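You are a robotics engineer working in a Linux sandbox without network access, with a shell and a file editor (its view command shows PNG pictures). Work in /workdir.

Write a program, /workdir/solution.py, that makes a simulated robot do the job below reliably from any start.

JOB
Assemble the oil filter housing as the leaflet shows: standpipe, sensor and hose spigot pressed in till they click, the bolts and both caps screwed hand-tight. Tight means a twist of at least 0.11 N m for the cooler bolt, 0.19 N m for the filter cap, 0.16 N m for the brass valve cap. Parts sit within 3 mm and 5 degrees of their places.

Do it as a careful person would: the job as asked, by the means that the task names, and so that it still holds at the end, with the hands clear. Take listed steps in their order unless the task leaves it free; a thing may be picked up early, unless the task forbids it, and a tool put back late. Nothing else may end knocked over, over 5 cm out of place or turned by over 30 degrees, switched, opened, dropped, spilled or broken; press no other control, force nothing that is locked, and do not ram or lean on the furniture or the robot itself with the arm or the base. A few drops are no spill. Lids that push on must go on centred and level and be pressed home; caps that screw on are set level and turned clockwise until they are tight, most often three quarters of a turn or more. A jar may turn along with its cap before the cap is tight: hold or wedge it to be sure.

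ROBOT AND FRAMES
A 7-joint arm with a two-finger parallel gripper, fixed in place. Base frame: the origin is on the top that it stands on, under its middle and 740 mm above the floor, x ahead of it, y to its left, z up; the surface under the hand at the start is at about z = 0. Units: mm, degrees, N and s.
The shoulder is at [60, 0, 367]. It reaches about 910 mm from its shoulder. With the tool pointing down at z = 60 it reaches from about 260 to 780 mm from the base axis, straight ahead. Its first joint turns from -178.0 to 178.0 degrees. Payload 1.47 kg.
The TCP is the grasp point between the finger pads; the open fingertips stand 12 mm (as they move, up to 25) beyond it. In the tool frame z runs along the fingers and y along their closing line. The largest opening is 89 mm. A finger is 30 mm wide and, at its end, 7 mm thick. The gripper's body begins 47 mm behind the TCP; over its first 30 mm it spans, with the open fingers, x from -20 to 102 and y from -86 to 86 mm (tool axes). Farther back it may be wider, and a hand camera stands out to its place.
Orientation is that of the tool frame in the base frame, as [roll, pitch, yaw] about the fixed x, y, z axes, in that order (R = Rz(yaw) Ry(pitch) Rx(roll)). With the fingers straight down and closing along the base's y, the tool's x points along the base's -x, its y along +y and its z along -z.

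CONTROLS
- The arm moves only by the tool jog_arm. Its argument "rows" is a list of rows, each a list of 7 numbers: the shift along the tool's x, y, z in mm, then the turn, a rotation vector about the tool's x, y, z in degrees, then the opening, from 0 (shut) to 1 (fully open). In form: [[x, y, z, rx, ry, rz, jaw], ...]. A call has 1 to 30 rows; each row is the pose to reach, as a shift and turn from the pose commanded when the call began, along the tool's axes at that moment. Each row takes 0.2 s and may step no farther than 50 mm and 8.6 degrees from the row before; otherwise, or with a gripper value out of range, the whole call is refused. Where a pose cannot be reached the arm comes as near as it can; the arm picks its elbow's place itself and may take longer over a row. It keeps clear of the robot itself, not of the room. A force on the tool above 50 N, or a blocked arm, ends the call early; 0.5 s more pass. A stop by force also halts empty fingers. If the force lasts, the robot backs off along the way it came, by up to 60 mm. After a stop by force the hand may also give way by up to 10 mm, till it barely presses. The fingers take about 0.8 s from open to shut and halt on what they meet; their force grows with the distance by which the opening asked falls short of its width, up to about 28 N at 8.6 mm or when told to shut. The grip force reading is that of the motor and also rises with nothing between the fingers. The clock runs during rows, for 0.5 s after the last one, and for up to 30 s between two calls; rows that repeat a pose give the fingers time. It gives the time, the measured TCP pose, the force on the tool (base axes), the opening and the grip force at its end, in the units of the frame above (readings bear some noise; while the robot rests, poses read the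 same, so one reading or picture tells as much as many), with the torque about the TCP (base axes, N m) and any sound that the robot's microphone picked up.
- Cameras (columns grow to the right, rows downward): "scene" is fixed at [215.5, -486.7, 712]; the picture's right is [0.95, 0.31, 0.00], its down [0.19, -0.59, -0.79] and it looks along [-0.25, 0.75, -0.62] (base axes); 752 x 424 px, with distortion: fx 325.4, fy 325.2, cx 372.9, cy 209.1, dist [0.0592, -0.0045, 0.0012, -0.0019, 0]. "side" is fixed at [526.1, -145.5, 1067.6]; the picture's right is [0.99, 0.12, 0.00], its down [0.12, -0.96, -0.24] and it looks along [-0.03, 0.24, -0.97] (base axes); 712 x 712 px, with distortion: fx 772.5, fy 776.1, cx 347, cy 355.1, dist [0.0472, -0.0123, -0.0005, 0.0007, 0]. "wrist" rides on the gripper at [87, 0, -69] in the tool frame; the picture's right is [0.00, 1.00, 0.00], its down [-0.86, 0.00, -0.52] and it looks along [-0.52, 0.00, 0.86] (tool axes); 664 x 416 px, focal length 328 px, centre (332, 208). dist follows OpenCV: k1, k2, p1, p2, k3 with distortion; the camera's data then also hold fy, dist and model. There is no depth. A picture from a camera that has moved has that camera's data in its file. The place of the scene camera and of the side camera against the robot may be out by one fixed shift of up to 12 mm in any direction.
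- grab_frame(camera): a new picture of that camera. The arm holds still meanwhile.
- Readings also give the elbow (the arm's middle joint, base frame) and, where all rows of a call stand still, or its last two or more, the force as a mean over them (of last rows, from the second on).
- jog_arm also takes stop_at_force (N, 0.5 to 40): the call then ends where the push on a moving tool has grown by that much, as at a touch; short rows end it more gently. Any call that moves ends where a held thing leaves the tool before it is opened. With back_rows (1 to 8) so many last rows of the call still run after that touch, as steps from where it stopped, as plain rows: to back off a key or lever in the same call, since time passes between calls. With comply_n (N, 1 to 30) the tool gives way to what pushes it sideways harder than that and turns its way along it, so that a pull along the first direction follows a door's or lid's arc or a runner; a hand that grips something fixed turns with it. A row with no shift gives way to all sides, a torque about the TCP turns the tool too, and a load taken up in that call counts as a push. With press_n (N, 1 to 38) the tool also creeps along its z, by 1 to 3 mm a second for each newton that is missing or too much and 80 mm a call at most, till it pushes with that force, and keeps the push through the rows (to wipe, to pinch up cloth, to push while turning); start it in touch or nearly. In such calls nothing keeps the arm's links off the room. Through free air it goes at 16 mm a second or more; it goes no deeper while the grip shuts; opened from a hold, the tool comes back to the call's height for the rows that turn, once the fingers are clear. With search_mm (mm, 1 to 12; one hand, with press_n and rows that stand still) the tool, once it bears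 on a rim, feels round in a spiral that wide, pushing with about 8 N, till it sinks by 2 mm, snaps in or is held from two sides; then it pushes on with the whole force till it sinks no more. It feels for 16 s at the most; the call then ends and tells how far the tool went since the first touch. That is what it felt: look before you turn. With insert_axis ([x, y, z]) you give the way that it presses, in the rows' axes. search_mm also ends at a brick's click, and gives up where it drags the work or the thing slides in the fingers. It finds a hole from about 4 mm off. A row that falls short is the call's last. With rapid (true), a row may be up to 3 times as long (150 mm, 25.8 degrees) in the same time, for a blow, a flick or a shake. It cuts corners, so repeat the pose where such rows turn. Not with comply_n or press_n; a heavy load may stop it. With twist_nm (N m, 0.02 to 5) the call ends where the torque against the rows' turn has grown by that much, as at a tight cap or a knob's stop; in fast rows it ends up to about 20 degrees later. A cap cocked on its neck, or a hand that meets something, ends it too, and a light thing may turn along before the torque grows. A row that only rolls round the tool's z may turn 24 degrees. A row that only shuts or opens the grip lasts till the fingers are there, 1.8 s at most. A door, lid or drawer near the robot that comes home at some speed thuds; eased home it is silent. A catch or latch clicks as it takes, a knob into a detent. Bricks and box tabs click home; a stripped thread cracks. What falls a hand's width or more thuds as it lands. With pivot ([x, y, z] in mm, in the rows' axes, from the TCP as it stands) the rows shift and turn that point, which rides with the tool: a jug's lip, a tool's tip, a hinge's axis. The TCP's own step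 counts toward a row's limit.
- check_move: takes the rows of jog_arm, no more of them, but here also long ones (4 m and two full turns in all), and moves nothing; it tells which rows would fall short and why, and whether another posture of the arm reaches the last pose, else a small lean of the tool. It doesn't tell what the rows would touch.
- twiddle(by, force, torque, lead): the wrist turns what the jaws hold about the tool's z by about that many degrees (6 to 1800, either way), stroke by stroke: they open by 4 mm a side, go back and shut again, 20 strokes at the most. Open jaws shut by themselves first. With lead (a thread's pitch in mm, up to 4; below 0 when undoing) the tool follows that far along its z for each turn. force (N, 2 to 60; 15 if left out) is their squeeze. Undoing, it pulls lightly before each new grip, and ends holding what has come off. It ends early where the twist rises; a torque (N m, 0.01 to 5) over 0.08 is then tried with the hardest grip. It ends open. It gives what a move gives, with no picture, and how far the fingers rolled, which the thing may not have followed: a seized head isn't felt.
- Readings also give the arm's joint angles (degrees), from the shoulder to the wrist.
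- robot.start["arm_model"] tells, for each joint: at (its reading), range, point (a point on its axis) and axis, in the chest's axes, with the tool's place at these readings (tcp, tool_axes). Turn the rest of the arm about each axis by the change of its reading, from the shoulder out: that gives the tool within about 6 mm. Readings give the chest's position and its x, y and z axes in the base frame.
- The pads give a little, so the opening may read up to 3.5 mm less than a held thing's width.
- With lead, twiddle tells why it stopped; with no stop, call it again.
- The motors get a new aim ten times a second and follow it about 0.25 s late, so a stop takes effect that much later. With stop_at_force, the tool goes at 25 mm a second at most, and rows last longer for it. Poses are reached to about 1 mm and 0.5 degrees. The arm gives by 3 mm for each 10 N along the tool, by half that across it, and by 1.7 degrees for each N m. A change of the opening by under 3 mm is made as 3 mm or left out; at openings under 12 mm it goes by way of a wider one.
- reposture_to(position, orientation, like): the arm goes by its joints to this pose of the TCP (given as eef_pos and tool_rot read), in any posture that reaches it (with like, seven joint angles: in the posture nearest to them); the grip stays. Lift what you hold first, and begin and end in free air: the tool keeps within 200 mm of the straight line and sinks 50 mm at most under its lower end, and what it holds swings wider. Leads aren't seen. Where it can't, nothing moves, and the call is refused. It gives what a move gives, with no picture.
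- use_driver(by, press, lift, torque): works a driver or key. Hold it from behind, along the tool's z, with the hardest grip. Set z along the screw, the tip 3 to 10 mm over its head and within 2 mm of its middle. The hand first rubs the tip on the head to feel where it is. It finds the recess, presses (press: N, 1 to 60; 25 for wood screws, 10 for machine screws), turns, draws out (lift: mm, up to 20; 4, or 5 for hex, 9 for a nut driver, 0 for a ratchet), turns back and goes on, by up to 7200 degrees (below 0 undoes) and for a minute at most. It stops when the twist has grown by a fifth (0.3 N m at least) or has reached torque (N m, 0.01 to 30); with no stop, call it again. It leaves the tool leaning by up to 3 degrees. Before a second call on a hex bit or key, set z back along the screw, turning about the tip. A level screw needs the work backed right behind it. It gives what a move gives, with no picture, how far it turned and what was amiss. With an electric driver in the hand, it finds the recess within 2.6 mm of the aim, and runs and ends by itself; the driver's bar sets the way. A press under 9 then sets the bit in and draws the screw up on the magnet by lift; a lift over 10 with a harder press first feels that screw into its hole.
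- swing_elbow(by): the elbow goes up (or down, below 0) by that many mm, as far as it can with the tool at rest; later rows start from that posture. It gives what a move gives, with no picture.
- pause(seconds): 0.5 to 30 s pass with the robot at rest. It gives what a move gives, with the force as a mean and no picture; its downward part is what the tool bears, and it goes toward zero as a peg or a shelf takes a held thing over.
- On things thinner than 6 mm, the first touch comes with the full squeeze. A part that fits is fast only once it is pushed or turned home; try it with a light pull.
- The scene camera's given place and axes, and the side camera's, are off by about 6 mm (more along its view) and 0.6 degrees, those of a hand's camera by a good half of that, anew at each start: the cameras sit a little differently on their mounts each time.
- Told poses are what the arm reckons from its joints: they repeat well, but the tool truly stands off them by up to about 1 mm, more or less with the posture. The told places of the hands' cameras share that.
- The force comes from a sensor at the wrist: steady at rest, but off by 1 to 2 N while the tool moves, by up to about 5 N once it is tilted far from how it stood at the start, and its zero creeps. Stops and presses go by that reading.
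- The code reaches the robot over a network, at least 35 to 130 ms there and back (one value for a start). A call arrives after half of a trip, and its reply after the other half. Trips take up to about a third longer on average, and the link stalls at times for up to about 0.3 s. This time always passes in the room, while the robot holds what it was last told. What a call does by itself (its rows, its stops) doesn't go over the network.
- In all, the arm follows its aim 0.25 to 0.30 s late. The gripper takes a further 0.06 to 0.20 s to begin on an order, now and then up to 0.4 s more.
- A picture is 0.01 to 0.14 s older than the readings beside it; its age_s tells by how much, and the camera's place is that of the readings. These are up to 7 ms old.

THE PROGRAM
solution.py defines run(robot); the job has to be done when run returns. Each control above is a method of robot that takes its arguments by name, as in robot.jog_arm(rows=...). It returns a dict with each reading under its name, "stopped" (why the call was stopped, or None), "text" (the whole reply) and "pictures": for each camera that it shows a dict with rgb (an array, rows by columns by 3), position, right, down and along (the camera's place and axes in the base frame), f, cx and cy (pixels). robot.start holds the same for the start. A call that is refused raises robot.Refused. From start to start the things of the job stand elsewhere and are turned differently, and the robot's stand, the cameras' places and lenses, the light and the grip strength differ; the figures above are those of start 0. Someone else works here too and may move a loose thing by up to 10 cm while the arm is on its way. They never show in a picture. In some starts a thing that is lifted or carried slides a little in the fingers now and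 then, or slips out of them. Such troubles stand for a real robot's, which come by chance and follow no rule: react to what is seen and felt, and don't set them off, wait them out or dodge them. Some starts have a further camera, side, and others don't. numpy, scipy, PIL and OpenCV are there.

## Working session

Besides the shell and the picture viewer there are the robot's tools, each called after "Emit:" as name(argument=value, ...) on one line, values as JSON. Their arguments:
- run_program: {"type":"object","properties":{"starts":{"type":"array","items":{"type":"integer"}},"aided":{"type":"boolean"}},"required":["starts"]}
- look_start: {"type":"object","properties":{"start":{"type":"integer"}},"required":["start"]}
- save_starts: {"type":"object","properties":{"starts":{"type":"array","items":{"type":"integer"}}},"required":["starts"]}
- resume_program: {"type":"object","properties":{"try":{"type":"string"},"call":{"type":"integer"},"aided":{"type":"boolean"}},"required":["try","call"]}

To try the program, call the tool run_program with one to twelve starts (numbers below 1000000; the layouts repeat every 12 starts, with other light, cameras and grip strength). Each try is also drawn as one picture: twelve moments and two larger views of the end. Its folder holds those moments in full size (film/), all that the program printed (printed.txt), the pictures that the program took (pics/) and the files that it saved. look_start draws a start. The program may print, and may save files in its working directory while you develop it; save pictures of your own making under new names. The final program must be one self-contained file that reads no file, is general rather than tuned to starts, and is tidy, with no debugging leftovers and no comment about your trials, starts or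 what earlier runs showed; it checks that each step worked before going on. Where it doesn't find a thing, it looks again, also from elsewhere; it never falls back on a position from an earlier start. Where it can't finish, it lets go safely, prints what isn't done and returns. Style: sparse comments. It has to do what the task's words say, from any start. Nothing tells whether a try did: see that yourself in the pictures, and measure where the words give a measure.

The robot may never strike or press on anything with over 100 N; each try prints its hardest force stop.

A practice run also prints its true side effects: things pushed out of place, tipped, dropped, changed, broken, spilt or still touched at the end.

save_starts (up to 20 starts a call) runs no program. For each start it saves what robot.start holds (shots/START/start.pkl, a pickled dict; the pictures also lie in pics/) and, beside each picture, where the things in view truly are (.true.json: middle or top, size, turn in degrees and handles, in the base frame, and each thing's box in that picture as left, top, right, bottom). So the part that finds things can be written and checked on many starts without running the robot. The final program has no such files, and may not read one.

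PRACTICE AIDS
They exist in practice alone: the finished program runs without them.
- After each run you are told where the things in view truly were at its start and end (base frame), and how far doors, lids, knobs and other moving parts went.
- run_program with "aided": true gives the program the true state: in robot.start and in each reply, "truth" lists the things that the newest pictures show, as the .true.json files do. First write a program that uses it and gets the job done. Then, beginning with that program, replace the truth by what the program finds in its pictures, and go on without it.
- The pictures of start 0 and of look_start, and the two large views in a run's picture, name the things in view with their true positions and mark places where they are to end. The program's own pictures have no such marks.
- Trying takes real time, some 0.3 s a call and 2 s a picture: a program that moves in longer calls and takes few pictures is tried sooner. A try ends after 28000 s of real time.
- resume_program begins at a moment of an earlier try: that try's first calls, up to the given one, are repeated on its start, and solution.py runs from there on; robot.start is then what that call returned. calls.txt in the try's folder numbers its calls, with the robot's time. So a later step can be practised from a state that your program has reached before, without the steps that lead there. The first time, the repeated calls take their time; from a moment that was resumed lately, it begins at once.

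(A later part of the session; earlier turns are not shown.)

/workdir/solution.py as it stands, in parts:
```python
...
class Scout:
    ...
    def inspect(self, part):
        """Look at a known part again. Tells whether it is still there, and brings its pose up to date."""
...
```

View /workdir/v/a.png

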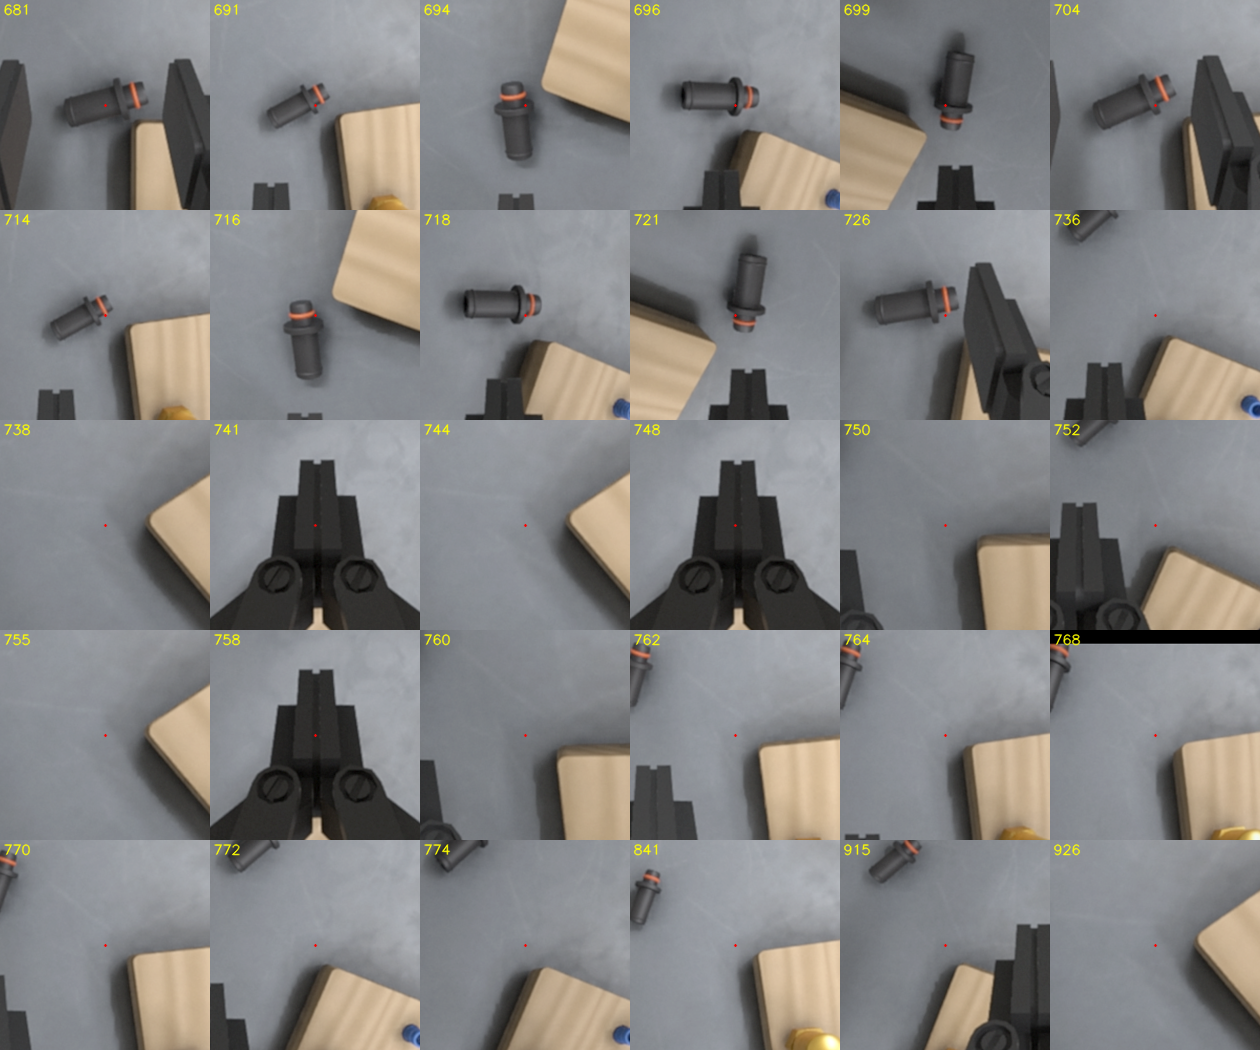

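View /workdir/runs/038_start135/film.png

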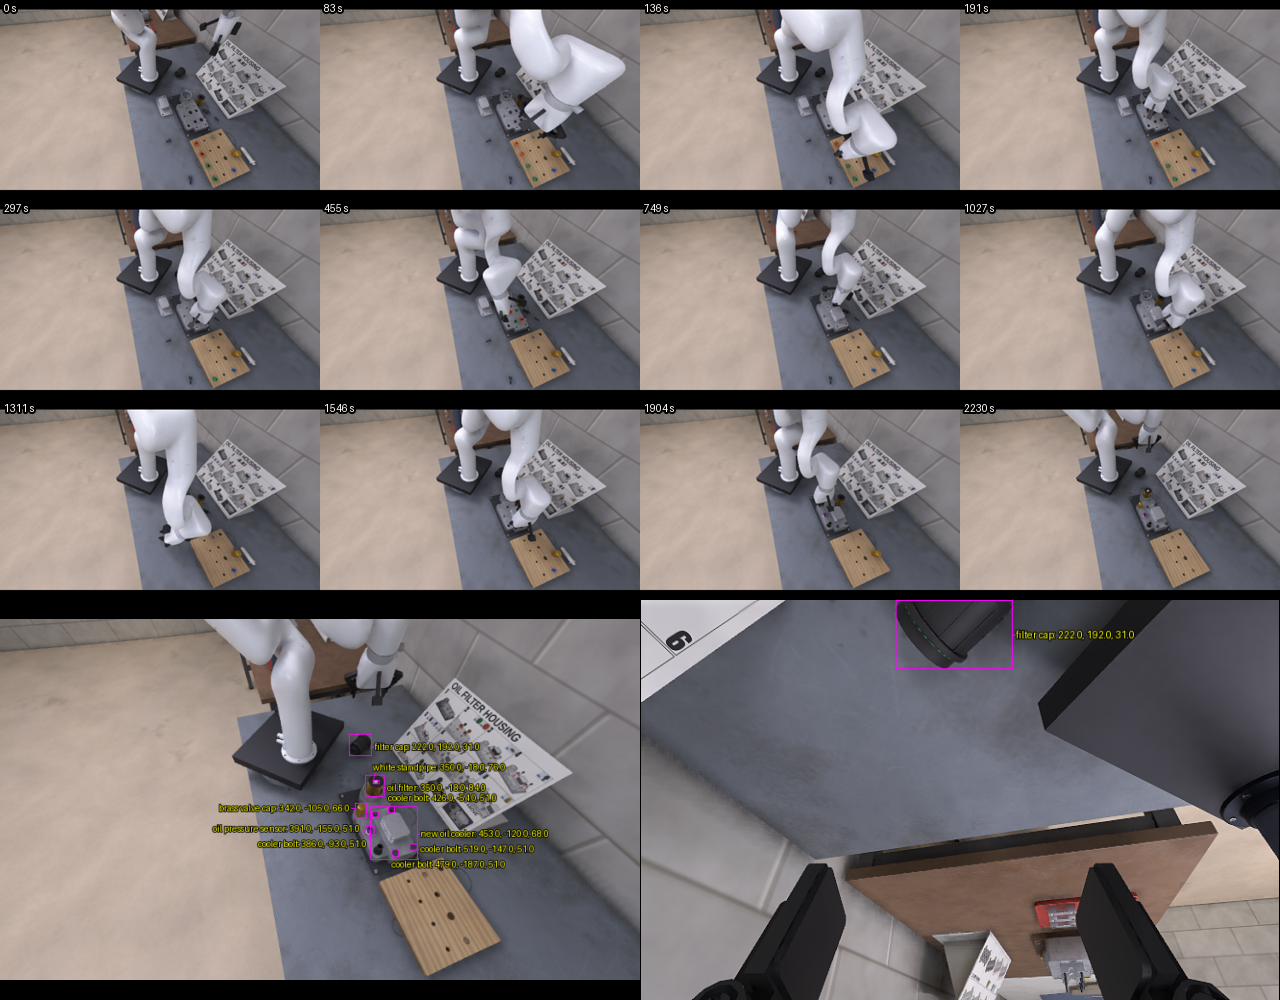

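```bash
cd /workdir && ls -la solution.py final_v1.py.txt final_v2.py.txt && cmp solution.py final_v2.py.txt && echo "solution == v2"; wc -l final_v1.py.txt final_v2.py.txt; diff final_v1.py.txt final_v2.py.txt | head -150
```

```text
-rw-r--r-- 1 agent agent 136068 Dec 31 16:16 final_v1.py.txt
-rw-r--r-- 1 agent agent 136758 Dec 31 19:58 final_v2.py.txt
-rw-r--r-- 1 agent agent 136758 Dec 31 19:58 solution.py
solution == v2
  2847 final_v1.py.txt
  2860 final_v2.py.txt
  5707 total
21a22,25
> class Missing(Failed):
>     """A search of the whole bench has not turned up a part."""
> 
> 
1837c1841
<         raise Failed(f"no {kind} was found")
---
>         raise Missing(f"no {kind} was found")
2117a2122,2127
> def far_side(part):
>     """The side of a lying part that faces away from the arm, if the part must not roll any farther that way."""
>     away, across = (part.middle - SHOULDER) * (1, 1, 0), np.cross(UP, part.axis)
>     return across * (across @ unit(away)) * (part.lying and norm(away) > 740)
> 
> 
2350c2360
<             top = part.pos + part.axis * (low + high) / 2 + UP * width / 2
---
>             top = part.pos + part.axis * (low + high) / 2 + (UP + 0.35 * far_side(part)) * width / 2
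2353c2363
<         tilt = rng.uniform(-45, 45, 1200) * (np.arange(1200) % 2)
---
>         tilt = rng.uniform(-62, 62, 1200) * (np.arange(1200) % 2)
2387c2397,2398
<             if clearance(path, balls[:, 3], solids).min() > min(here, 0) - 1:
---
>             # Fingertips that cross a round part to its near side squeeze it out on the far side.
>             if shift @ far_side(part) > -3 and clearance(path, balls[:, 3], solids).min() > min(here, 0) - 1:
2439c2450
<                     troubles += 1
---
>                     troubles += 4 if isinstance(trouble, Missing) else 1
2610,2611c2621,2624
<             self.bear_down(16 if part.kind == "cooler" else 4.5, lambda: arm.p[2] < move.points[3][2] - 1)
<             arm.slide(arm.aim[0] + shift, step=3, stop_at_force=25)
---
>             # A small part would be flicked away by a firm press.
>             press, most = (16, 25) if part.kind == "cooler" else (2.3, 7)
>             self.bear_down(press, lambda: arm.p[2] < move.points[3][2] - 1)
>             arm.slide(arm.aim[0] + shift, step=3, stop_at_force=most)
```

```bash
cd /workdir && for f in final_v1.py.txt final_v2.py.txt; do echo "== $f"; grep -nE "open\(|pickle|imwrite|imread|truth|np\.load|\.save\(|DEBUG|debug" $f | head; echo "-- comments mentioning trials:"; grep -niE "#.*(trial|start [0-9]|earlier run|try [0-9])" $f | head; done
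```

```text
== final_v1.py.txt
-- comments mentioning trials:
== final_v2.py.txt
-- comments mentioning trials:
```

```bash
mkdir -p /tmp/final_check && cp /workdir/solution.py /tmp/final_check/ && cd /tmp/final_check && timeout 60 python3 -B -c "import solution, inspect; print('imports alone; run', inspect.signature(solution.run))" && grep -nE "^(import|from) " solution.py && cmp solution.py /workdir/final_v2.py.txt && echo "identical to the version last run"
```

```text
imports alone; run (robot)
5:import copy
6:import functools
7:import itertools
9:import cv2
10:import numpy as np
11:from scipy.ndimage import map_coordinates
12:from scipy.optimize import least_squares
13:from scipy.spatial.transform import Rotation
identical to the version last run
```

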